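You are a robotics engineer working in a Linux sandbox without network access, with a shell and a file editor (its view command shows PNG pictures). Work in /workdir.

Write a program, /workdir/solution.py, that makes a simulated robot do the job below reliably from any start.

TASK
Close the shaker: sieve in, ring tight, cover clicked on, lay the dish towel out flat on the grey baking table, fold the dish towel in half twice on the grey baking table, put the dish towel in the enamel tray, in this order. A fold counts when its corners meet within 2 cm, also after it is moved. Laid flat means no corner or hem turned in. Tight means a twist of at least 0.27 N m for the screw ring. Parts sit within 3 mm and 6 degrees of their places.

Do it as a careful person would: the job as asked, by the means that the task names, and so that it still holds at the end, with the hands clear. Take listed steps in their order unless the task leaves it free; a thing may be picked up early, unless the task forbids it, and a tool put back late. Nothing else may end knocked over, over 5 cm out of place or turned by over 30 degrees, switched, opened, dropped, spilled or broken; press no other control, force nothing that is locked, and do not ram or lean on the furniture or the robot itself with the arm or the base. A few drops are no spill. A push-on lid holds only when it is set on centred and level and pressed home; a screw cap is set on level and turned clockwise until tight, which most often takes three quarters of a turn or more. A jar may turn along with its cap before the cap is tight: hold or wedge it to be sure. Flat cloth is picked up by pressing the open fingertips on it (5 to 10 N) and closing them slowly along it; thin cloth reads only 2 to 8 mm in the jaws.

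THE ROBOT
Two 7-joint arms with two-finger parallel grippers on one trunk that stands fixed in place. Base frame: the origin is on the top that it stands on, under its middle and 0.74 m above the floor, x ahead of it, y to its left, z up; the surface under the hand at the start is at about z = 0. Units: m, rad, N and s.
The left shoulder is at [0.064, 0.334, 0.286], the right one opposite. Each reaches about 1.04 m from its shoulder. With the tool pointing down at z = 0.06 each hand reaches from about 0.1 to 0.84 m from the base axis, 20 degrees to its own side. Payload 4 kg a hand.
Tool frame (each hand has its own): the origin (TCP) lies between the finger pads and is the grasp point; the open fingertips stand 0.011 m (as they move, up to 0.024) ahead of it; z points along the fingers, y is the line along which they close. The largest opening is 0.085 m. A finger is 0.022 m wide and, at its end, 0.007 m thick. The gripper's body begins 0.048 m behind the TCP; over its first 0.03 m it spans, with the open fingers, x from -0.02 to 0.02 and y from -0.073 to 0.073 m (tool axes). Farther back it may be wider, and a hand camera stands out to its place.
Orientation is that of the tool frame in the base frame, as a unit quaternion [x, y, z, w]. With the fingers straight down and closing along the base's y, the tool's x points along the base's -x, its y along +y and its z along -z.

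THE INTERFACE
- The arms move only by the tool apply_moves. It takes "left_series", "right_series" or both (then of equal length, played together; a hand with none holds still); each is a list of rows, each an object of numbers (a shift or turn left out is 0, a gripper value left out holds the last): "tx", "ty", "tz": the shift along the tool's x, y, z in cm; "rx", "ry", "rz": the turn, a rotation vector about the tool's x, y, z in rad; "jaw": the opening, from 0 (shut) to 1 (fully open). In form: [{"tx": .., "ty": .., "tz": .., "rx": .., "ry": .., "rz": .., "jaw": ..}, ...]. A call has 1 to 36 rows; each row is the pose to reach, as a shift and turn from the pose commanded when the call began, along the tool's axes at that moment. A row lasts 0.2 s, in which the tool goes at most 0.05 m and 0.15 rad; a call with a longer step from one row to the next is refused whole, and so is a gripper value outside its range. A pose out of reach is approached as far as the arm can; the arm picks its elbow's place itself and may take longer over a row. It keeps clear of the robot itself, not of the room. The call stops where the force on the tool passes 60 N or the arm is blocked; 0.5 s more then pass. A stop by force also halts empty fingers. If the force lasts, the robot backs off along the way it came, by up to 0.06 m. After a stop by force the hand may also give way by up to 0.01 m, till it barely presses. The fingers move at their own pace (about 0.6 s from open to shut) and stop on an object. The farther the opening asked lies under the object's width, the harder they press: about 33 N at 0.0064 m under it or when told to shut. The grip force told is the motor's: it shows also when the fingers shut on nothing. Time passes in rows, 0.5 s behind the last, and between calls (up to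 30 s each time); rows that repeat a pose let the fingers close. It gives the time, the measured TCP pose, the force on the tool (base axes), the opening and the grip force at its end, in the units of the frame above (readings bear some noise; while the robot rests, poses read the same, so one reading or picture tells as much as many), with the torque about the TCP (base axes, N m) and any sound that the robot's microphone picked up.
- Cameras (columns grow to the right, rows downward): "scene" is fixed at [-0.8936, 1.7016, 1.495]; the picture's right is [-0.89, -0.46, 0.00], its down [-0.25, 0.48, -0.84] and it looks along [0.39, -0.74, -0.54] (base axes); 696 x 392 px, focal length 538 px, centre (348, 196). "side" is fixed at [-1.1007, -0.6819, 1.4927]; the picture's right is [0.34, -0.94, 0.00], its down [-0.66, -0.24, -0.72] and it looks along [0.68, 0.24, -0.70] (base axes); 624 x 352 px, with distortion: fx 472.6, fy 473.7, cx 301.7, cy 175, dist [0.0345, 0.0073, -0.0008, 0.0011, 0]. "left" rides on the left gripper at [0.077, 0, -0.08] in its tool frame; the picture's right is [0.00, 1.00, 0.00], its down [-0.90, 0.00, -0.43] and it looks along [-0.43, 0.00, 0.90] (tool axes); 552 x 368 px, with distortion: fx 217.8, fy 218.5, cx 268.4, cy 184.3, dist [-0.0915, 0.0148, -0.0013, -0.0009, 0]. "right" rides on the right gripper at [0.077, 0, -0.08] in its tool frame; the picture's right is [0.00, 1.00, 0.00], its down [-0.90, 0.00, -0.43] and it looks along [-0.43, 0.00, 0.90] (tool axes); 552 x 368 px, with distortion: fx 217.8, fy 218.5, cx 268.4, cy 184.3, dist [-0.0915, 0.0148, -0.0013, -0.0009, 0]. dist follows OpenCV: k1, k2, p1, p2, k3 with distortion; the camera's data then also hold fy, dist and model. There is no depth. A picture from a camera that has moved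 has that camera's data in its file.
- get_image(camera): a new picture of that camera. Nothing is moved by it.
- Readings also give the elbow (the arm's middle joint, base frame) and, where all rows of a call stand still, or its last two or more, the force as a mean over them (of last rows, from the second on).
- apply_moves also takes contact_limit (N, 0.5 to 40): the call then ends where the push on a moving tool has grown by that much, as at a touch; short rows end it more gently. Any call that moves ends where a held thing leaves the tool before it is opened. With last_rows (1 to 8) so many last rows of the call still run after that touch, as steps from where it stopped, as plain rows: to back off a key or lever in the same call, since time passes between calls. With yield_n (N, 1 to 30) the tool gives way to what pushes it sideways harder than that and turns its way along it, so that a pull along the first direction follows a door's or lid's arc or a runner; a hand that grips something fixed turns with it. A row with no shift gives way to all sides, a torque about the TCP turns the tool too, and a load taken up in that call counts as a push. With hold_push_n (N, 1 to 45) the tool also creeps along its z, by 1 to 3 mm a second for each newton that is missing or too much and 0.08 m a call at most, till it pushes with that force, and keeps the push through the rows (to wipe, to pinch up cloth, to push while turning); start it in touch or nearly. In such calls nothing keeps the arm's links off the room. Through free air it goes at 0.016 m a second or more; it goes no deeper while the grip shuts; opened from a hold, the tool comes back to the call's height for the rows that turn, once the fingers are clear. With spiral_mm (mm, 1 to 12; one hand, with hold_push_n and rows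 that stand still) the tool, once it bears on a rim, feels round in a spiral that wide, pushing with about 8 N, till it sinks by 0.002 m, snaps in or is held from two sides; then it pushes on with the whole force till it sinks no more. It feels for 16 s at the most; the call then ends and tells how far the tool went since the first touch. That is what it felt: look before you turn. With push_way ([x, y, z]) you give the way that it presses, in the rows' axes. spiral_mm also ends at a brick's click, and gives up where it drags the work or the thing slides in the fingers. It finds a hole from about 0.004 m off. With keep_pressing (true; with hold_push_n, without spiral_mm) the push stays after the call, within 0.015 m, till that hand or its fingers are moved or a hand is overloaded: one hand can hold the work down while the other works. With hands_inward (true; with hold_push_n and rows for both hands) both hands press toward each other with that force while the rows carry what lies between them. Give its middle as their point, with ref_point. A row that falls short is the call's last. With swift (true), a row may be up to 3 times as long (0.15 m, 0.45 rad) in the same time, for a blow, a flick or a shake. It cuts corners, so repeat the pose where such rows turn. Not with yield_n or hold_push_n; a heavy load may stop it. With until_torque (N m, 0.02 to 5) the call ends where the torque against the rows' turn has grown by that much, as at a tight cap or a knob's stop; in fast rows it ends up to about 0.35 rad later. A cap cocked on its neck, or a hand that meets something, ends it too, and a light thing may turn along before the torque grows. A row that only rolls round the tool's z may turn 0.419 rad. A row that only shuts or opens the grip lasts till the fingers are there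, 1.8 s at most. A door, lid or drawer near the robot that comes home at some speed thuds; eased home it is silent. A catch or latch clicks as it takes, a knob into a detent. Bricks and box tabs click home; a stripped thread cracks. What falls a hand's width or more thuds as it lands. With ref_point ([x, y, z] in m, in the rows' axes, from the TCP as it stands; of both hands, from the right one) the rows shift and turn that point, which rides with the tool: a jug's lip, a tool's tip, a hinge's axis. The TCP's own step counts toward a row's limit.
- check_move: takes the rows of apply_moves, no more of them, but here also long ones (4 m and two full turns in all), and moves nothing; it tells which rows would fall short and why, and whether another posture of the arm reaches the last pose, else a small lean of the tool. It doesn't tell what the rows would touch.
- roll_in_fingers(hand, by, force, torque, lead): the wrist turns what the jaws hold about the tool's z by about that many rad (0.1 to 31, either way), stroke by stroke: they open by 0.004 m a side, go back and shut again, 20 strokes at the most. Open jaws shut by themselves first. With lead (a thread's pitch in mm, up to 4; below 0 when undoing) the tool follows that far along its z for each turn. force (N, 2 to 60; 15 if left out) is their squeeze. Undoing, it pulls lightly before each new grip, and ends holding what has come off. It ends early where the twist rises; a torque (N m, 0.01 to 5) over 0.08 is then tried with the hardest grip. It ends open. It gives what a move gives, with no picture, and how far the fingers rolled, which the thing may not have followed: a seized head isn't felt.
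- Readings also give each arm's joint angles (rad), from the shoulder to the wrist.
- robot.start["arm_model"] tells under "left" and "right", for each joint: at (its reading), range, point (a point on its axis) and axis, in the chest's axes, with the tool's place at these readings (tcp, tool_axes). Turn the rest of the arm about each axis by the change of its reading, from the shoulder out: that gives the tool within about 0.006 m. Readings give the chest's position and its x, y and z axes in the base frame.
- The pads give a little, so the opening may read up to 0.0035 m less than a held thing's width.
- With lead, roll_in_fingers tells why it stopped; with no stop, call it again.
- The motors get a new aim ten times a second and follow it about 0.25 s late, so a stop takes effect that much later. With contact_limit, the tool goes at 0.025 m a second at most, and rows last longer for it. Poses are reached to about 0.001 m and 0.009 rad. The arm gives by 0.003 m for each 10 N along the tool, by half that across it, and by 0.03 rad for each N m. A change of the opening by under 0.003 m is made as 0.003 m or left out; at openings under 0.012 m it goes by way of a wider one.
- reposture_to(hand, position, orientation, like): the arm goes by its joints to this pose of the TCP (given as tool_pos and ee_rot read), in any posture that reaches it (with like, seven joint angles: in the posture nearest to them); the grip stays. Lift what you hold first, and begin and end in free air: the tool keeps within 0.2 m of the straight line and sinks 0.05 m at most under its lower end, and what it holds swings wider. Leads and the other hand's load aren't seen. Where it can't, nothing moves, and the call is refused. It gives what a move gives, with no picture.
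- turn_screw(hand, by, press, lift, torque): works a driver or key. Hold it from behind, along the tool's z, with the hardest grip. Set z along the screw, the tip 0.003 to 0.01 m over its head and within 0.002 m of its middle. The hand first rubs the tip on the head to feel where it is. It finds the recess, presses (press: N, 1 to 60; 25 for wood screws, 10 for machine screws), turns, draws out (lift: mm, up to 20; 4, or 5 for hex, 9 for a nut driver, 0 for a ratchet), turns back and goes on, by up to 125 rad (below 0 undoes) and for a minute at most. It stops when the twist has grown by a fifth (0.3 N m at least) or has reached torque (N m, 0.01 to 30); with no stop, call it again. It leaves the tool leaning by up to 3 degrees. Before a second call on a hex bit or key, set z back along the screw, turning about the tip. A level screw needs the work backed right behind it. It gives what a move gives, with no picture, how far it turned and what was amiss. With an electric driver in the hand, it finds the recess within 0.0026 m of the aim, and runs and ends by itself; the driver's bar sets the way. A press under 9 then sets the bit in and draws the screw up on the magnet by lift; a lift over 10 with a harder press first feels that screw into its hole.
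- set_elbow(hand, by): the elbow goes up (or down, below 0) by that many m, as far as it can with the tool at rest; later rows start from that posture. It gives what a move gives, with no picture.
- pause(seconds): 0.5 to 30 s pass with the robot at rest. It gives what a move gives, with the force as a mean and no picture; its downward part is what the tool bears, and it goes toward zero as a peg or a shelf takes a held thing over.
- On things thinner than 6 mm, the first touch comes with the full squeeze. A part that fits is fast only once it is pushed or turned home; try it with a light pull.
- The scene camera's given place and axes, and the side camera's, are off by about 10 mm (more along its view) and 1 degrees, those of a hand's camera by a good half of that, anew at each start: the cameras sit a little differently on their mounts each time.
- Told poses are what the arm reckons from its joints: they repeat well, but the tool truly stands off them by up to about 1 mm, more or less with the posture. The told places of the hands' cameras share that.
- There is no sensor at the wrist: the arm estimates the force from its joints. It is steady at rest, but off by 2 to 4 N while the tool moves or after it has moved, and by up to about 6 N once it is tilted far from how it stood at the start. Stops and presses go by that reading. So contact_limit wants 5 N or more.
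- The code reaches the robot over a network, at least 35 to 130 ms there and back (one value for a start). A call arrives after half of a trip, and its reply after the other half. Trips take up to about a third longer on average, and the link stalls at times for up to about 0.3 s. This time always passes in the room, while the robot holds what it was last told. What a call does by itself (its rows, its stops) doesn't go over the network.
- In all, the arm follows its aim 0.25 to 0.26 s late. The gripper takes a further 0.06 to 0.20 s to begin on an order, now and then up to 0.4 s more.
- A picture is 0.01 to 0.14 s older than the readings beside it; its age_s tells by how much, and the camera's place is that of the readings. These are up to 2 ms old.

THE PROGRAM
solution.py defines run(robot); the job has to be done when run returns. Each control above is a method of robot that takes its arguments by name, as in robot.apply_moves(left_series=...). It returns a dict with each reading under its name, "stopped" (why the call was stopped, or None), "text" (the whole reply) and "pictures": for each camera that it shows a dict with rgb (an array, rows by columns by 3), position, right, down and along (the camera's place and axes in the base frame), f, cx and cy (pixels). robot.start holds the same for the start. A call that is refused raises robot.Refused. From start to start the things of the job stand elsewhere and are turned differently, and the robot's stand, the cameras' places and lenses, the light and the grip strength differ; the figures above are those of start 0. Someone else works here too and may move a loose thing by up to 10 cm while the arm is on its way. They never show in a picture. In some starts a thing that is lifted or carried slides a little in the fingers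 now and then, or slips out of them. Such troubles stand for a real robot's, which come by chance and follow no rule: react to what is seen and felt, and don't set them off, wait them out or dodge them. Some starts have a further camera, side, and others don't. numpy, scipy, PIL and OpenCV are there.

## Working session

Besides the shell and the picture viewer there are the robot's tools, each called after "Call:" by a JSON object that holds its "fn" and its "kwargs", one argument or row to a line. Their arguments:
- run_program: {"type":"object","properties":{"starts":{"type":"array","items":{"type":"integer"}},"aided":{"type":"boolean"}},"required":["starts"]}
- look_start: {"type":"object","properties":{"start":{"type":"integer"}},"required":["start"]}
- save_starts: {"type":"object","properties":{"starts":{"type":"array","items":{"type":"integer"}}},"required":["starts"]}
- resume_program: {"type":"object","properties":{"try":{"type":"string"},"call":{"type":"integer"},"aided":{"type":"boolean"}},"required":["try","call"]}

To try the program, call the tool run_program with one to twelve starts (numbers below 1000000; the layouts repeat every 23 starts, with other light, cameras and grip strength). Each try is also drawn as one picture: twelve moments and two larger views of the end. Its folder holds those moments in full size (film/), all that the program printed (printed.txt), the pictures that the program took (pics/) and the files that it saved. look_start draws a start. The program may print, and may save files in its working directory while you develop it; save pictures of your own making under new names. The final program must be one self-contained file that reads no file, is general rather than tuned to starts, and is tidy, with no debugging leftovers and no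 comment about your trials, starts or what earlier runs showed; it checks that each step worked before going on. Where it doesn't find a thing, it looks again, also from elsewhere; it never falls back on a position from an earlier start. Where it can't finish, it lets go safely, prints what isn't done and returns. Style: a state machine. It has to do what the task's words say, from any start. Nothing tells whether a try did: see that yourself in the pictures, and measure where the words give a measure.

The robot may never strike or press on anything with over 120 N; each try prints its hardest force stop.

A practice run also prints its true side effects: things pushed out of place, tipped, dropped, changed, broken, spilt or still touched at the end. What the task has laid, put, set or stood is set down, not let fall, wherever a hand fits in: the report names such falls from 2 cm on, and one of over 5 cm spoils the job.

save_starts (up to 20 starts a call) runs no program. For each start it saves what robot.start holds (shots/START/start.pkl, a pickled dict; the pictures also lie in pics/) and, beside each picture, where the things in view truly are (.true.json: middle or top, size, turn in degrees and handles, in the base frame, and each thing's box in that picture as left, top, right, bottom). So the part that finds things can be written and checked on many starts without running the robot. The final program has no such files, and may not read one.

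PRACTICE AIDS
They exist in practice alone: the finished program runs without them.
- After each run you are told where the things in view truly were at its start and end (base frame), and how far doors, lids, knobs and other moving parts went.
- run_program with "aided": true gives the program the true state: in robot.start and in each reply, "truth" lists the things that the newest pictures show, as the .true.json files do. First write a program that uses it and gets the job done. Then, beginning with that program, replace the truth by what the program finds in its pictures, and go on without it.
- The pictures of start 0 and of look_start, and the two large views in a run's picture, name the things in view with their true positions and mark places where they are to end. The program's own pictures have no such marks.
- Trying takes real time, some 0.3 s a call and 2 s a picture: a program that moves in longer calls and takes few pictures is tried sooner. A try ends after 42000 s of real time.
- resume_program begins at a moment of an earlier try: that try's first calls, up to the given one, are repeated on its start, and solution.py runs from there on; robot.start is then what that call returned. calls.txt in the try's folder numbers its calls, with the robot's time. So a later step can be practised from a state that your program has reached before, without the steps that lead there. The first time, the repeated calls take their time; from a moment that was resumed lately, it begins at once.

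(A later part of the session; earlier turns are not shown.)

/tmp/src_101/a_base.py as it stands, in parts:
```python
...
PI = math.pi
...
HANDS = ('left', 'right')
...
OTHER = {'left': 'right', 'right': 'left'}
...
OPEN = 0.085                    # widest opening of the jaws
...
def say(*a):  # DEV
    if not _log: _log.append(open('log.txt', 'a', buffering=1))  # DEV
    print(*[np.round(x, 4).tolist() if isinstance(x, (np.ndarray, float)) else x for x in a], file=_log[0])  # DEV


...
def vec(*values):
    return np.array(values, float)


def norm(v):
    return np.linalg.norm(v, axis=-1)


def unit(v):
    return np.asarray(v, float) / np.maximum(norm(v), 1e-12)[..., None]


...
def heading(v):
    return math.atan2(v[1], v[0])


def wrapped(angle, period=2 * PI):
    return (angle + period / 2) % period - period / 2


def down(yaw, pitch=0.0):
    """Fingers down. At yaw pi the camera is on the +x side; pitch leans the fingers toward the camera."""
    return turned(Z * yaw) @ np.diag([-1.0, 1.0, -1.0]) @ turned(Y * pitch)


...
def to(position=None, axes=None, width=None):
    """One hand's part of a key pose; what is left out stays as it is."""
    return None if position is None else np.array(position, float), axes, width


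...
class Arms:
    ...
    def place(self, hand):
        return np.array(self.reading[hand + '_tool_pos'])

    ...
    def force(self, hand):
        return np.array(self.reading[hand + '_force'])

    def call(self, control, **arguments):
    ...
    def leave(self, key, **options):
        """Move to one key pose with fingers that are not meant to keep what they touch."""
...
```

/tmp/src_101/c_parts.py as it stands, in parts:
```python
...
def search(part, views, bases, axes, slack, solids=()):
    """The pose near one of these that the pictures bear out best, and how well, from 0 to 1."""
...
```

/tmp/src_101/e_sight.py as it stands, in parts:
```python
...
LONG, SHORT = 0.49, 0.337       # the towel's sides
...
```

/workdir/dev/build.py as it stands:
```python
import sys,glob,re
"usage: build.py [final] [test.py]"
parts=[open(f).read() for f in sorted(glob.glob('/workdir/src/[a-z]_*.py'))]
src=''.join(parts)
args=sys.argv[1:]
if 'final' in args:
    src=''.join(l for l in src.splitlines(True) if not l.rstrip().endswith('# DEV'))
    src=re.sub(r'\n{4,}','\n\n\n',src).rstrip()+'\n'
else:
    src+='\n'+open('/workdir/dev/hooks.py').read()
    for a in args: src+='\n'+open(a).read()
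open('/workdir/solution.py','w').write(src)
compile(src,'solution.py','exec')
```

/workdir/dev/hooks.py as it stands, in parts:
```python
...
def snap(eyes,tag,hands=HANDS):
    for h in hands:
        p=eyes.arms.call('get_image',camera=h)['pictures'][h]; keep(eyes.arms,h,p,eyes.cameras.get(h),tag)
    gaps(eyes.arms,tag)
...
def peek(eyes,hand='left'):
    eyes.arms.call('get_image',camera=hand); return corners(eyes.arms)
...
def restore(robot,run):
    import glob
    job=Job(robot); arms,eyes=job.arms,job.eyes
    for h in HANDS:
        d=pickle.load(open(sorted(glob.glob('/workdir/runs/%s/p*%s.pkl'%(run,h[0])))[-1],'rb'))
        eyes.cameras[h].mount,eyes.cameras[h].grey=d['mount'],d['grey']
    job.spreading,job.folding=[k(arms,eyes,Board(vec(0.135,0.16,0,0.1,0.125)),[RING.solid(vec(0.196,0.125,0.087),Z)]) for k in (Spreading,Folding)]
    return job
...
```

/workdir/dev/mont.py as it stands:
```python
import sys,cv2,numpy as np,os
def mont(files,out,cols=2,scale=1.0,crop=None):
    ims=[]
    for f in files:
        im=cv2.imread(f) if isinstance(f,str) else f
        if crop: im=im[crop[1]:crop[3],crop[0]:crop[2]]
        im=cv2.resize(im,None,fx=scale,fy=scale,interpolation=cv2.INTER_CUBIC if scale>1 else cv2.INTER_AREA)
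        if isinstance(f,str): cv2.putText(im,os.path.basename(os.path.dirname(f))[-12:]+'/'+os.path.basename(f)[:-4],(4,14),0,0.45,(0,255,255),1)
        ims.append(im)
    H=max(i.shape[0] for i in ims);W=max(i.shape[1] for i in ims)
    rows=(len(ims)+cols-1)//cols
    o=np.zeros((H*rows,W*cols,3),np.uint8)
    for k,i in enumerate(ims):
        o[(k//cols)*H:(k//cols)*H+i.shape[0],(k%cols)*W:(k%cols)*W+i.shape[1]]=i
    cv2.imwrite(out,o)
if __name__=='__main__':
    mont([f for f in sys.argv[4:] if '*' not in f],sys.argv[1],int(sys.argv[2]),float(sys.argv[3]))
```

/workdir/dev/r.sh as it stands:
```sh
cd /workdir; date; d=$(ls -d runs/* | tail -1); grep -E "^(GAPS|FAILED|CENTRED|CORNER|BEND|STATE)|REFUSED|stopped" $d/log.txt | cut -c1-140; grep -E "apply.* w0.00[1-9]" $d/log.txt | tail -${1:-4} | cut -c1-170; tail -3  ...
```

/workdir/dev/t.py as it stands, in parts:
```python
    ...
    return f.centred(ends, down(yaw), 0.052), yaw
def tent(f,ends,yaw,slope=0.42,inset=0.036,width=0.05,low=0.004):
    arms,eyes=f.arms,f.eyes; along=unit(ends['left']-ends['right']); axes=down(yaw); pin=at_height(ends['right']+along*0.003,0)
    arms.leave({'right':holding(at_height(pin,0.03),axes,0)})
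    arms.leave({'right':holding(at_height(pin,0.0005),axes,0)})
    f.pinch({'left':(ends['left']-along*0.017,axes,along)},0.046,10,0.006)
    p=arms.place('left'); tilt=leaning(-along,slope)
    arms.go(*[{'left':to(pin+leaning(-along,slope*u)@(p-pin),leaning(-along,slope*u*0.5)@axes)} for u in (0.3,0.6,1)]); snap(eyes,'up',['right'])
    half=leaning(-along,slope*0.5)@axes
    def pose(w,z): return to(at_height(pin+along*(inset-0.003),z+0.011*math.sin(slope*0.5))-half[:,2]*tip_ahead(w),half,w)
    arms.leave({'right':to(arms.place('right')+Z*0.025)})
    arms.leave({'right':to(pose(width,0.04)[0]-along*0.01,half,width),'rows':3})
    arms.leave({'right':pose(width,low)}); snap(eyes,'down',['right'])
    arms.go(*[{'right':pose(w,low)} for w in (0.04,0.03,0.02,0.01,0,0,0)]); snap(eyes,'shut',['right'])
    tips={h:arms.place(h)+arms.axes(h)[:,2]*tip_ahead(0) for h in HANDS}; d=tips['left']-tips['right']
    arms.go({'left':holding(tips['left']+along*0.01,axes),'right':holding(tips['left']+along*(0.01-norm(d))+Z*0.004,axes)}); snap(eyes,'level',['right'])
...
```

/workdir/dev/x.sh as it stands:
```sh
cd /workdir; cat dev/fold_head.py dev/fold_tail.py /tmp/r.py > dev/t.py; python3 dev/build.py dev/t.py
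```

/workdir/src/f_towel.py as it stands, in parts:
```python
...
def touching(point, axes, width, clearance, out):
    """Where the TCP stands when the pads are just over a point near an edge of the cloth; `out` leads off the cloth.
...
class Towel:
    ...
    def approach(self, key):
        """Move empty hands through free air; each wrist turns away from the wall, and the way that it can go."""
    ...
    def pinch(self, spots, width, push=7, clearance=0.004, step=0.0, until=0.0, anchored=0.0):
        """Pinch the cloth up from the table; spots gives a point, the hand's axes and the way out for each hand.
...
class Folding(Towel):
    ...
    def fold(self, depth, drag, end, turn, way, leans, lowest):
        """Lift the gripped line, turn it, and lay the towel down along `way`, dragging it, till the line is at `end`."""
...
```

View /workdir/v/m.png

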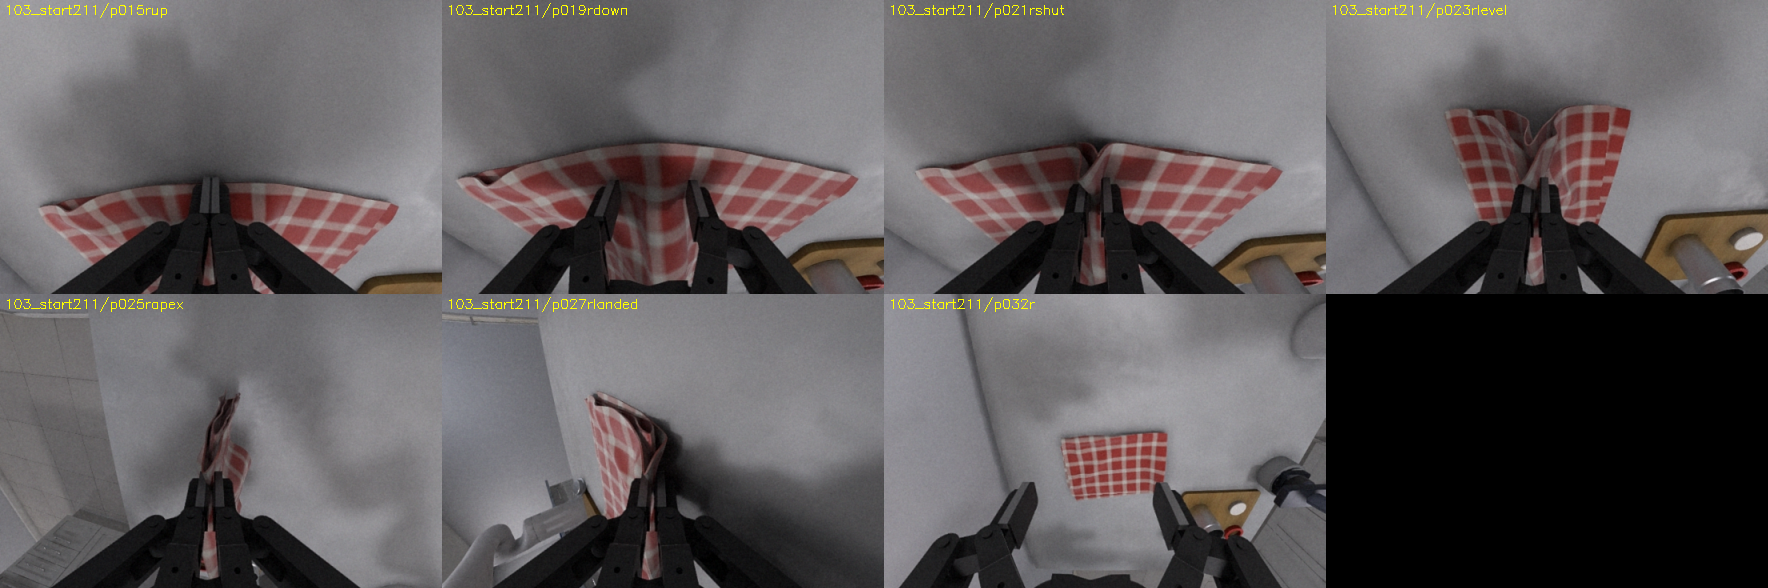

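```bash
cd /workdir; python3 - <<'EOF'
s=open('dev/t.py').read()
s=s[:s.index('def tent(')]+'''
def span(eyes):
    c=peek(eyes,'right'); return c[:,0]*1000
def trial(f,point,axes,out,push,step,width=0.052,until=0.022):
    arms,eyes=f.arms,f.eyes; goal=touching(point,axes,width,0.005,out)
    arms.leave({'right':to(goal+Z*0.012,axes,width)}); arms.leave({'right':to(goal)})
    x0=span(eyes)
    ws=[width]*3+list(np.arange(width-step,until+0.002,-step))+[until]*2
    arms.call('apply_moves',right_series=[{'jaw':float(w/OPEN)} for w in ws],hold_push_n=push)
    x1=span(eyes); F=arms.force('right')[2]; z=arms.place('right')[2]
    arms.call('apply_moves',right_series=[{'jaw':float(w/OPEN)} for w in ws[::-1][1:-1]],hold_push_n=push)
    x2=span(eyes)
    say('GAPS push',push,'step',step,'F',F,'z',z,'close far U,L near L,U',np.round(x1-x0).tolist(),'open',np.round(x2-x1).tolist())
    arms.leave({'right':to(goal+Z*0.01)})
def run(robot):
    job=restore(robot,'101_start211'); f,arms,eyes=job.folding,job.arms,job.eyes
    yaw=PI/2; p=vec(0.455,-0.1+0.02,0)
    f.approach({'right':to(p+Z*0.05,down(yaw),0.052)})
    for push,step in ((30,0.01),(4,0.01),(10,0.0035),(10,0.03),(10,0.01)):
        trial(f,p,down(yaw),-Y,push,step)
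'''
open('dev/t.py','w').write(s)
EOF
python3 dev/build.py dev/t.py
```

```text
(no output)
```

Call:
{"fn": "resume_program", "kwargs": {
  "try": "101_start211",
  "call": 130,
  "aided": true
}}

```text
start 211: the program ran to its end; ended at 296 s after 42 calls; force stops 0; side effects: none; picture: runs/104_start211/film.png
truly, at the start (base frame, m): sieve top middle [0.263, 0.229, 0.018], turned -85.0 degrees; screw ring middle [0.047, 0.229, 0.02], turned -90.0 degrees; dust cover middle [0.08, 0.115, 0.019], turned -90.0 degrees; dish towel middle [0.193, -0.237, 0.025], its own corners [[0.267, -0.345, 0.001], [0.157, -0.23, 0.001], [0.082, -0.209, 0.013], [0.257, -0.311, 0.041]], 16% lying open; grey baking table top [0.33, -0.23, 0.0], turned 90.0 degrees; towel tray top [0.133, -0.55, 0.004], turned -100.0 degrees; shaker can middle [0.195, 0.125, 0.055], turned -90.0 degrees
truly, at the end (base frame, m): sieve top middle [0.263, 0.229, 0.018], turned -85.0 degrees; screw ring middle [0.047, 0.229, 0.02], turned -90.0 degrees; dust cover middle [0.08, 0.115, 0.019], turned -90.0 degrees; dish towel middle [0.457, 0.011, 0.003], its own corners [[0.61, -0.112, 0.002], [0.607, -0.111, 0.001], [0.302, -0.111, 0.001], [0.32, -0.115, 0.003]], 48% lying open; grey baking table top [0.33, -0.23, 0.0], turned 90.0 degrees; towel tray top [0.133, -0.55, 0.004], turned -100.0 degrees; shaker can middle [0.195, 0.125, 0.055], turned -90.0 degrees; small drying board middle [0.135, 0.16, 0.006], turned -90.0 degrees; pink mailer left outer wall middle [0.315, -0.065, -0.356], turned to 0.0 degrees (shut 90.0, open 0.0); pink mailer left inner wall middle [0.315, 0.014, -0.356], turned to 0.0 degrees (shut 90.0, open 0.0); pink mailer middle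 [0.315, -0.21, -0.356], turned -90.0 degrees
truly, parts that move: pink mailer left outer wall turns from 90 (shut) to 0 (open) degrees: 0 at the start, 0 to 0 on the way, 0 at the end; pink mailer left inner wall turns from 90 (shut) to 0 (open) degrees: 0 at the start, 0 to 0 on the way, 0 at the end; pink mailer left front ear turns from 90 (shut) to 0 (open) degrees: -0 at the start, -0 to -0 on the way, -0 at the end; pink mailer front wall turns from 90 (shut) to 0 (open) degrees: 0 at the start, 0 to 0 on the way, 0 at the end
```

```bash
sh /workdir/dev/r.sh 0 2>&1 | head -20; grep apply /workdir/runs/104*/log.txt | head -8
```

```text
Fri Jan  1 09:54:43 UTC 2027
GAPS push 30 step 0.01 F 29.6 z 0.0265 close far U,L near L,U [-11.0, -12.0, 23.0, 24.0] open [-7.0, -6.0, 9.0, 9.0]
    | stopped in row 1 (right hand): the held thing left the tool; the commanded pose is now the measured one
GAPS push 4 step 0.01 F 3.7 z 0.027 close far U,L near L,U [-14.0, -14.0, 17.0, 19.0] open [14.0, 13.0, -17.0, -18.0]
GAPS push 10 step 0.0035 F 9.9 z 0.0269 close far U,L near L,U [-14.0, -12.0, 20.0, 21.0] open [14.0, 13.0, -16.0, -16.0]
GAPS push 10 step 0.03 F 9.8 z 0.0269 close far U,L near L,U [-14.0, -14.0, 18.0, 19.0] open [16.0, 15.0, -17.0, -17.0]
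GAPS push 10 step 0.01 F 9.5 z 0.0269 close far U,L near L,U [-14.0, -13.0, 22.0, 23.0] open [14.0, 13.0, -19.0, -20.0]
ls: cannot access 'runs/104_start211/p*r[a-z]*.png': No such file or directory
ls: cannot access 'runs/104_start211/p*r.png': No such file or directory
Traceback (most recent call last):
  File "/workdir/dev/mont.py", line 17, in <module>
    mont([f for f in sys.argv[4:] if '*' not in f],sys.argv[1],int(sys.argv[2]),float(sys.argv[3]))
    ~~~~^^^^^^^^^^^^^^^^^^^^^^^^^^^^^^^^^^^^^^^^^^^^^^^^^^^^^^^^^^^^^^^^^^^^^^^^^^^^^^^^^^^^^^^^^^^
  File "/workdir/dev/mont.py", line 10, in mont
    H=max(i.shape[0] for i in ims);W=max(i.shape[1] for i in ims)
ValueError: max() iterable argument is empty
1 apply t=247.9(6) r [0.4546, -0.0807, 0.0504] F[0.2, 0.6, -0.9] w0.0519 g0
2 apply t=248.7(2) r [0.4549, -0.08, 0.0357] F[-0.4, 0.7, -0.8] w0.0519 g0
3 apply t=249.6(3) r [0.4555, -0.0795, 0.0245] F[-1.8, 0.3, 0.2] w0.0519 g0
5 apply t=252.9(28) r [0.4605, -0.0769, 0.0265] F[-1.9, -1.7, 29.6] w0.0229 g4
7 apply t=259.7(51) r [0.4605, -0.077, -0.0134] F[-1.6, -0.7, 29.7] w0.0879 g5
9 apply t=260.8(7) r [0.4489, -0.0821, 0.0177] F[-0.4, 0.0, 2.1] w0.0557 g0
10 apply t=261.8(4) r [0.4561, -0.0805, 0.0361] F[-1.0, -0.7, -1.8] w0.0519 g0
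11 apply t=262.6(1) r [0.455, -0.0798, 0.0364] F[-1.3, 0.0, -2.0] w0.0519 g0
```

```bash
cd /workdir; cat > dev/diff.py <<'EOF'
import sys,re,numpy as np
for d in sys.argv[1:]:
    L=open(d+'/log.txt').read().split('\n'); last=None; on=False; out=[]
    for l in L:
        m=re.match(r'GAPS (\w+) (\(.*\)) 01',l)
        if m: c=np.array([[int(v) for v in p.split()] for p in re.findall(r'\(([-\d ]+)\)',m.group(2))]); tag=m.group(1)
        if l.startswith('CENTRED'):
            on=True; c0=last; far=np.argsort(-c0[:,0]); 
            up=[i for i in range(4) if i in ((0,3) if c0[[0,3],2].sum()>c0[[1,2],2].sum() else (1,2))]
            FU=[i for i in far[:2] if i in up][0]; FL=[i for i in far[:2] if i not in up][0]; NU=[i for i in far[2:] if i in up][0]; NL=[i for i in far[2:] if i not in up][0]
            out.append('\n%s init short far %d near %d |'%(d[5:],c0[FL,0]-c0[FU,0],c0[NU,0]-c0[NL,0]))
        elif m and on:
            if tag in('shut','closed','level','down'): out.append('%s far %d near %d (moved %d %d)|'%(tag,c[FL,0]-c[FU,0],c[NU,0]-c[NL,0],c0[FU,0]-c[FU,0],c[NU,0]-c0[NU,0]))
            elif tag=='apex': out.append('apex far %d near %d, inner %d|'%(c[FU,2]-c[FL,2],c[NU,2]-c[NL,2],c[NL,2]-c[FL,2]))
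            elif tag in('landed','survey'):
                out.append('%s far %d near %d, inner %d|'%(tag,c[FL,1]-c[FU,1],c[NL,1]-c[NU,1],c[FL,1]-c[NL,1])); on=tag!='survey'
        if m: last=c
    print(' '.join(out),end='')
print()
EOF
python3 dev/diff.py runs/101_start2{01,02,05,06,08,10,11} runs/100_start1{00,07,09,20} runs/09[5-9]* runs/103*
```

```text
101_start201 init short far -7 near 10 | shut far -7 near 10 (moved 17 19)| closed far -5 near 10 (moved 22 21)| apex far 3 near 6, inner -5| landed far 2 near 10, inner -3| survey far 3 near 11, inner -3|
101_start202 init short far 5 near -3 | shut far 6 near -3 (moved 16 16)| closed far 5 near 21 (moved 19 39)| apex far 22 near 23, inner 6| landed far 18 near 27, inner 7| survey far 17 near 28, inner 6|
101_start205 init short far 4 near 3 | shut far 4 near 3 (moved 17 19)| closed far 3 near 6 (moved 18 21)| survey far -2 near 5, inner -9|
101_start206 init short far -5 near 8 | shut far -6 near 8 (moved 15 17)| closed far -3 near 15 (moved 20 33)| apex far 9 near 16, inner -5| landed far 5 near 19, inner -2| survey far 5 near 19, inner -2|
101_start208 init short far -5 near 7 | shut far -5 near 8 (moved 13 19)| closed far -2 near 7 (moved 20 17)| apex far 7 near 12, inner -3| landed far 7 near 17, inner 0| survey far 7 near 17, inner 0|
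101_start210 init short far 4 near -1 | shut far 9 near -1 (moved 14 19)| closed far 13 near 0 (moved 17 21)| survey far 5 near 6, inner -1| 
101_start210 init short far 7 near -1 | shut far 7 near -1 (moved 16 18)| closed far 7 near -2 (moved 19 15)| apex far 12 near 2, inner 5| landed far 15 near 6, inner 4| survey far 15 near 6, inner 4|
101_start211 init short far -6 near 15 | shut far -7 near 15 (moved 15 18)| closed far -4 near 20 (moved 21 33)| survey far -1 near 4, inner -4|
100_start100 init short far 12 near -18 | shut far 12 near -17 (moved 14 17)| closed far 12 near -18 (moved 16 17)| apex far 13 near -2, inner 10| landed far 14 near -1, inner 16| survey far 14 near -1, inner 16|
100_start107 init short far -18 near 18 | shut far -18 near 17 (moved 13 18)| closed far -17 near 17 (moved 20 16)| apex far -4 near 10, inner -8| landed far -13 near 26, inner -14| survey far -13 near 27, inner -15| 
100_start107 init short far -16 near 6 | shut far -15 near 5 (moved 15 17)| closed far -15 near 4 (moved 15 17)| apex far -7 near 10, inner -17| landed far -8 near 28, inner -16| survey far -8 near 28, inner -16|
100_start109 init short far -23 near 12 | shut far -22 near 11 (moved 16 20)| closed far -19 near 11 (moved 20 18)| apex far -10 near 10, inner -16| landed far -14 near 15, inner -19| survey far -14 near 15, inner -19|
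100_start120 init short far -18 near 10 | shut far -18 near 9 (moved 14 18)| closed far -15 near 11 (moved 18 25)| apex far 6 near 18, inner -16| landed far -5 near 22, inner -20| survey far -6 near 22, inner -20|
095_start4 init short far -2 near 7 | shut far -3 near 6 (moved 13 16)| closed far -2 near 14 (moved 17 28)| apex far 9 near 9, inner -17| landed far 7 near 29, inner -6| survey far 6 near 29, inner -6|
096_start4 init short far -2 near 7 | shut far -3 near 7 (moved 13 17)| closed far -2 near 9 (moved 18 23)| apex far 5 near 14, inner -4| landed far 3 near 33, inner 2| survey far 4 near 33, inner 3|
097_start4 init short far -2 near 7 | shut far -3 near 7 (moved 13 18)| closed far -3 near 10 (moved 16 23)| apex far 2 near 12, inner -3| landed far 2 near 19, inner 0| survey far 3 near 20, inner 0|
098_start4 init short far -2 near 7 | shut far -3 near 6 (moved 12 16)| closed far -2 near 6 (moved 16 17)| apex far 6 near 11, inner 0| landed far 6 near 20, inner 3| survey far 5 near 20, inner 2|
099_start4 init short far -2 near 7 | shut far -3 near 7 (moved 14 15)| closed far -2 near 6 (moved 18 15)| apex far 5 near 9, inner 0| landed far 4 near 14, inner 2| survey far 3 near 14, inner 2|
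103_start211 init short far -6 near 15 | shut far -6 near 15 (moved 0 0)| down far -5 near 13 (moved 5 2)| shut far 5 near 18 (moved 23 21)| level far 4 near 26 (moved 65 83)| apex far 20 near 27, inner 1| landed far 19 near 37, inner 5| survey far 20 near 38, inner 5|
```

```bash
cd /workdir; cat > dev/ff.py <<'EOF'
import sys,re,numpy as np
def P(l): return np.array([[int(v) for v in p.split()] for p in re.findall(r'\(([-\d ]+)\)',l)])
for d in sys.argv[1:]:
    L=open(d+'/log.txt').read().split('\n'); st=0; sk=None;c=None
    for l in L:
        if l.startswith('RECT') and st==0: sk=(sk[-1:] if sk else [])+[int(re.search(r'skew (-?\d+)',l).group(1))]
        if l.startswith('GAPS') and 'unseen' not in l:
            tag=l.split()[1]; q=P(l)
            if st==0 and tag=='survey': c=q
            elif st:
                if tag=='apex': o+=' apex s far %d near %d dz %d %d'%(q[U[0],0]-q[Lw[0],0],q[U[1],0]-q[Lw[1],0],q[U[0],2]-q[Lw[0],2],q[U[1],2]-q[Lw[1],2])
                if tag=='survey': print(o,' end s far %d near %d  dy %d %d'%(q[U[0],0]-q[Lw[0],0],q[U[1],0]-q[Lw[1],0],q[U[0],1]-q[Lw[0],1],q[U[1],1]-q[Lw[1],1])); st=0
        if l.startswith('STATE first fold') and c is not None:
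            st=1; fr,fl,nl,nr=[int(np.argmax(c@v)) for v in((1,-1,0),(1,1,0),(-1,1,0),(-1,-1,0))]
            k=c[[fr,fl,nl,nr]].astype(float); s=np.roll(k,-1,0)-k; u=s[1]-s[3]; u/=np.linalg.norm(u)
            o='%s fr=c%d fl=c%d seen skew %s true %d z %s'%(d[5:],fr,fl,sk,(s[0]-s[2])@u/2,c[[fr,fl,nl,nr],2].tolist()); U=(fr,nr); Lw=(fl,nl)
        if l.startswith('FAILED'): st=0
EOF
python3 dev/ff.py runs/06[5-9]* runs/07* runs/08* runs/10[01]*
```

```text
068_start8 fr=c3 fl=c2 seen skew [10, 7] true -13 z [11, 1, 1, 2] apex s far -9 near -12 dz 2 -4  end s far -9 near -6  dy 1 -3
068_start8 fr=c0 fl=c1 seen skew [2, 2] true 11 z [14, 20, 4, 1] apex s far -6 near 7 dz -3 12  end s far -13 near -2  dy -5 11
068_start9 fr=c0 fl=c1 seen skew [16, 7] true 8 z [1, 2, 4, 7] apex s far 11 near 5 dz 0 -2  end s far 11 near 8  dy -4 -7
068_start9 fr=c3 fl=c2 seen skew [14, 13] true -4 z [1, 1, 1, 16] apex s far -10 near 0 dz 6 7  end s far -10 near 1  dy -7 2
075_start4 fr=c0 fl=c1 seen skew [7, 2] true 8 z [1, 12, 1, 4] apex s far 8 near 14 dz -6 5  end s far 7 near 10  dy 0 -2
077_start4 fr=c0 fl=c1 seen skew [6, -3] true 29 z [1, 22, 1, 12] apex s far 18 near 23 dz -10 12  end s far 7 near 20  dy 2 7
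078_start4 fr=c0 fl=c1 seen skew [6, -2] true 29 z [1, 22, 1, 12] apex s far 15 near 14 dz -9 4  end s far 6 near 11  dy 2 -3
079_start4 fr=c0 fl=c1 seen skew [6, -2] true 29 z [1, 22, 1, 12] apex s far 19 near 15 dz -11 4  end s far 6 near 11  dy 2 -3
080_start4 fr=c0 fl=c1 seen skew [7, -3] true 29 z [1, 22, 1, 12] apex s far 15 near 12 dz -11 3  end s far 8 near 11  dy 2 -3
088_start4 fr=c0 fl=c1 seen skew [1, -4] true 3 z [1, 8, 1, 1] apex s far 7 near 12 dz -3 4  end s far 2 near 7  dy -2 -1
100_start100 fr=c3 fl=c2 seen skew [3, 0] true -30 z [16, 1, 1, 1] apex s far -11 near -11 dz 12 -4  end s far -12 near -18  dy 8 -16
100_start107 fr=c0 fl=c1 seen skew [2, -4] true 28 z [3, 16, 8, 1] apex s far 20 near 10 dz -10 10  end s far 18 near 18  dy -17 3
100_start107 fr=c0 fl=c1 seen skew [-1, 4] true 32 z [11, 13, 5, 1] apex s far 24 near 8 dz -14 9  end s far 16 near 6  dy -16 -5
100_start109 fr=c0 fl=c1 seen skew [0, -2] true 26 z [1, 15, 1, 2] apex s far 22 near 12 dz -8 4  end s far 23 near 12  dy -14 -1
100_start120 fr=c0 fl=c1 seen skew [-3, -6] true 13 z [3, 14, 2, 7] apex s far 14 near 2 dz -4 2  end s far 18 near 10  dy -14 -6
101_start201 fr=c0 fl=c1 seen skew [4, 6] true 18 z [6, 1, 3, 1] apex s far 13 near 12 dz -8 2  end s far 7 near 10  dy -2 -3
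101_start202 fr=c3 fl=c2 seen skew [-3, -3] true -4 z [8, 3, 1, 8] apex s far -12 near -7 dz 7 0  end s far -5 near -3  dy 2 -2
101_start205 fr=c3 fl=c2 seen skew [-1, -1] true -4 z [6, 1, 2, 1] apex s far -9 near -3 dz 5 -4  end s far -4 near 3  dy 1 -4
101_start206 fr=c0 fl=c1 seen skew [2, 2] true 12 z [2, 2, 4, 1] apex s far 10 near 8 dz -4 5  end s far 5 near 8  dy -5 -2
101_start208 fr=c0 fl=c1 seen skew [4, 1] true 4 z [6, 1, 1, 1] apex s far 7 near 10 dz 1 0  end s far 5 near 7  dy -2 -3
101_start210 fr=c3 fl=c2 seen skew [-1, 1] true -6 z [5, 1, 7, 8] apex s far -10 near -9 dz 4 -8  end s far -4 near -1  dy -2 -7
101_start210 fr=c3 fl=c2 seen skew [0, -3] true -15 z [1, 1, 7, 5] apex s far -11 near -7 dz 6 -9  end s far -7 near -1  dy 2 -11
101_start211 fr=c0 fl=c1 seen skew [3, 2] true 10 z [1, 3, 6, 1] apex s far 11 near 15 dz 1 -2  end s far 6 near 15  dy 0 -4
```

```bash
cd /workdir; cat > dev/t.py <<'EOF'
class V:
    inset=0.032; tow_width,anchored=0.065,0
N=int(os.getcwd().split('/')[-1][:3]) if 'runs' in os.getcwd() else 0
def run(robot):
    job=restore(robot,'101_start211'); f,arms,eyes=job.folding,job.arms,job.eyes
    ends={'left':vec(0.4518,0.142,0),'right':vec(0.4575,-0.1,0)}; yaw=heading(ends['left']-ends['right']); way=unit(vec(0.1,-1,0))
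    snap(eyes,'survey',['right']); say('CENTRED')
    outs = {h: unit(ends[h] - ends[OTHER[h]]) for h in HANDS}
    inset,width,push={105:(0.02,0.052,10),106:(0.032,0.052,18)}[N]
    f.pinch({h: (ends[h] - outs[h] * i, down(yaw), outs[h]) for h, i in zip(HANDS, (0.017,inset))}, width, push, 0.006)
    arms.leave({**{h: to(arms.place(h)+Z*0.012,width=0) for h in HANDS}, 'rows': 3}); snap(eyes,'closed',['right'])
    if arms.width('right')<0.0027: return
    f.fold(SHORT / 2 - 0.015, 0.13, vec(0.44, -0.09, 0), wrapped(heading(way) - PI / 2 - yaw), way, (0.7, 0.9), 0.009)
    snap(eyes,'survey',['right'])
EOF
python3 dev/build.py dev/t.py; for d in runs/08[1-6]*; do echo $d; grep -E "^(GAPS survey|FAILED)" $d/log.txt | tail -2 | cut -c1-120; done
```

```text
runs/081_start4
GAPS survey (550 106 17) (541 86 5) (550 124 3) (560 106 1) 01:25 32:20 03:18 12:39 02:22 13:27 0.26
GAPS survey (253 -531 12) (252 -551 8) (279 -520 5) (278 -542 5) 01:20 32:22 03:28 12:41 02:29 13:27 0.27
runs/082_start4
GAPS survey (629 -101 1) (621 -103 1) (277 -98 1) (288 -101 3) 01:8 32:11 03:341 12:344 02:352 13:333 0.52
runs/083_start4
GAPS survey (629 -101 1) (621 -103 1) (277 -98 1) (288 -101 3) 01:8 32:11 03:341 12:344 02:352 13:333 0.52
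GAPS survey (332 -117 5) (325 -93 24) (534 -111 110) (543 -107 146) 01:31 32:37 03:253 12:226 02:227 13:250 0.33
runs/084_start4
GAPS survey (629 -101 1) (621 -103 1) (277 -98 1) (288 -101 3) 01:8 32:11 03:341 12:344 02:352 13:333 0.52
runs/085_start4
GAPS survey (621 -104 1) (614 -106 1) (279 -93 1) (281 -99 2) 01:7 32:6 03:340 12:335 02:342 13:333 0.5
GAPS survey (618 -102 1) (612 -105 1) (545 -100 10) (552 -104 22) 01:6 32:14 03:69 12:67 02:73 13:63 0.26
runs/086_start4
GAPS survey (629 -101 1) (621 -103 1) (277 -98 1) (288 -101 3) 01:8 32:11 03:341 12:344 02:352 13:333 0.52
GAPS survey (268 -96 17) (306 -82 26) (258 -101 1) (268 -103 3) 01:41 32:10 03:15 12:57 02:19 13:49 0.27
```

Call:
{"fn": "resume_program", "kwargs": {
  "try": "101_start211",
  "call": 130,
  "aided": true
}}

```text
start 211: the program ran to its end; ended at 276 s after 16 calls; force stops 0; side effects: none; picture: runs/105_start211/film.png
truly, at the start (base frame, m): sieve top middle [0.263, 0.229, 0.018], turned -85.0 degrees; screw ring middle [0.047, 0.229, 0.02], turned -90.0 degrees; dust cover middle [0.08, 0.115, 0.019], turned -90.0 degrees; dish towel middle [0.193, -0.237, 0.025], its own corners [[0.267, -0.345, 0.001], [0.157, -0.23, 0.001], [0.082, -0.209, 0.013], [0.257, -0.311, 0.041]], 16% lying open; grey baking table top [0.33, -0.23, 0.0], turned 90.0 degrees; towel tray top [0.133, -0.55, 0.004], turned -100.0 degrees; shaker can middle [0.195, 0.125, 0.055], turned -90.0 degrees
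truly, at the end (base frame, m): sieve top middle [0.263, 0.229, 0.018], turned -85.0 degrees; screw ring middle [0.047, 0.229, 0.02], turned -90.0 degrees; dust cover middle [0.08, 0.115, 0.019], turned -90.0 degrees; dish towel middle [0.443, -0.017, 0.004], its own corners [[0.551, 0.073, 0.007], [0.551, 0.081, 0.005], [0.55, 0.079, 0.004], [0.559, 0.053, 0.001]], 26% lying open; grey baking table top [0.33, -0.23, 0.0], turned 90.0 degrees; towel tray top [0.133, -0.55, 0.004], turned -100.0 degrees; shaker can middle [0.195, 0.125, 0.055], turned -90.0 degrees; small drying board middle [0.135, 0.16, 0.006], turned -90.0 degrees
truly, parts that move: pink mailer left outer wall turns from 90 (shut) to 0 (open) degrees: 0 at the start, 0 to 0 on the way, 0 at the end; pink mailer left inner wall turns from 90 (shut) to 0 (open) degrees: 0 at the start, 0 to 0 on the way, 0 at the end; pink mailer left front ear turns from 90 (shut) to 0 (open) degrees: -0 at the start, -0 to -0 on the way, -0 at the end; pink mailer front wall turns from 90 (shut) to 0 (open) degrees: 0 at the start, 0 to 0 on the way, 0 at the end
```

Call:
{"fn": "resume_program", "kwargs": {
  "try": "101_start211",
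  "call": 130,
  "aided": true
}}

```text
start 211: the program ran to its end; ended at 264 s after 9 calls; force stops 0; side effects: dish towel is still touched; picture: runs/106_start211/film.png
truly, at the start (base frame, m): sieve top middle [0.263, 0.229, 0.018], turned -85.0 degrees; screw ring middle [0.047, 0.229, 0.02], turned -90.0 degrees; dust cover middle [0.08, 0.115, 0.019], turned -90.0 degrees; dish towel middle [0.193, -0.237, 0.025], its own corners [[0.267, -0.345, 0.001], [0.157, -0.23, 0.001], [0.082, -0.209, 0.013], [0.257, -0.311, 0.041]], 16% lying open; grey baking table top [0.33, -0.23, 0.0], turned 90.0 degrees; towel tray top [0.133, -0.55, 0.004], turned -100.0 degrees; shaker can middle [0.195, 0.125, 0.055], turned -90.0 degrees
truly, at the end (base frame, m): sieve top middle [0.263, 0.229, 0.018], turned -85.0 degrees; screw ring middle [0.047, 0.229, 0.02], turned -90.0 degrees; dust cover middle [0.08, 0.115, 0.019], turned -90.0 degrees; dish towel middle [0.456, 0.016, 0.003], its own corners [[0.609, -0.099, 0.002], [0.604, -0.101, 0.001], [0.305, -0.101, 0.001], [0.326, -0.104, 0.003]], 45% lying open; grey baking table top [0.33, -0.23, 0.0], turned 90.0 degrees; towel tray top [0.133, -0.55, 0.004], turned -100.0 degrees; shaker can middle [0.195, 0.125, 0.055], turned -90.0 degrees; small drying board middle [0.135, 0.16, 0.006], turned -90.0 degrees; pink mailer left outer wall middle [0.315, -0.065, -0.356], turned to 0.0 degrees (shut 90.0, open 0.0); pink mailer left inner wall middle [0.315, 0.014, -0.356], turned to 0.0 degrees (shut 90.0, open 0.0); pink mailer middle [0.315, -0.21, -0.356], turned -90.0 degrees
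truly, parts that move: pink mailer left outer wall turns from 90 (shut) to 0 (open) degrees: 0 at the start, 0 to 0 on the way, 0 at the end; pink mailer left inner wall turns from 90 (shut) to 0 (open) degrees: 0 at the start, 0 to 0 on the way, 0 at the end
```

```bash
cd /workdir; python3 dev/diff.py runs/10[56]*; for d in runs/10[56]*; do grep -E "apply.* w0.00[1-9]" $d/log.txt | head -3| cut -c1-170;  grep "GAPS survey" $d/log.txt | tail -1; done; python3 dev/mont.py v/m.png 5 0.7 $(ls runs/10[56]*/p*r[a-z]*.png | grep -v p001)
```

```text
105_start211 init short far -6 near 15 | shut far -3 near 18 (moved 20 30)| closed far -3 near 17 (moved 20 29)| apex far 8 near 21, inner 1| landed far 8 near 26, inner 2| survey far 8 near 26, inner 2|
106_start211 init short far -6 near 15 | shut far -6 near 15 (moved 19 25)| closed far -5 near 21 (moved 20 33)|
5 apply t=261.3(112) l [0.4523, 0.1235, 0.0261] F[-1.8, -0.6, 10.3] w0.0049 g8 r [0.4578, -0.078, 0.0274] F[-0.7, 1.2, 10.4] w0.0043 g9
8 apply t=263.3(26) l [0.4519, 0.1244, 0.0338] F[-1.7, -0.2, 1.5] w0.0049 g7 r [0.4558, -0.0789, 0.0339] F[-1.2, 1.7, -1.4] w0.0041 g8
10 apply t=268.4(70) l [0.3108, 0.1794, 0.2052] F[1.0, 1.0, 0.7] w0.0049 g7 r [0.5121, 0.1974, 0.205] F[-0.9, 0.0, -1.1] w0.0041 g9
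GAPS survey (551 73 7) (551 81 5) (550 79 4) (559 53 1) 01:8 32:27 03:22 12:2 02:6 13:29 0.26
5 apply t=261.6(139) l [0.4542, 0.1234, 0.0259] F[-2.6, 0.0, 18.5] w0.0043 g4 r [0.4588, -0.0655, 0.027] F[-3.4, -0.9, 19.4] w0.0072 g8
8 apply t=264.0(34) l [0.4517, 0.1249, 0.0287] F[-0.9, -0.1, 1.4] w0.0023 g35 r [0.4562, -0.0677, 0.0281] F[-1.2, 2.0, -0.1] w0.0023 g35
GAPS survey (629 -98 2) (623 -98 1) (278 -96 1) (293 -100 3) 01:6 32:15 03:336 12:345 02:351 13:330 0.5
```

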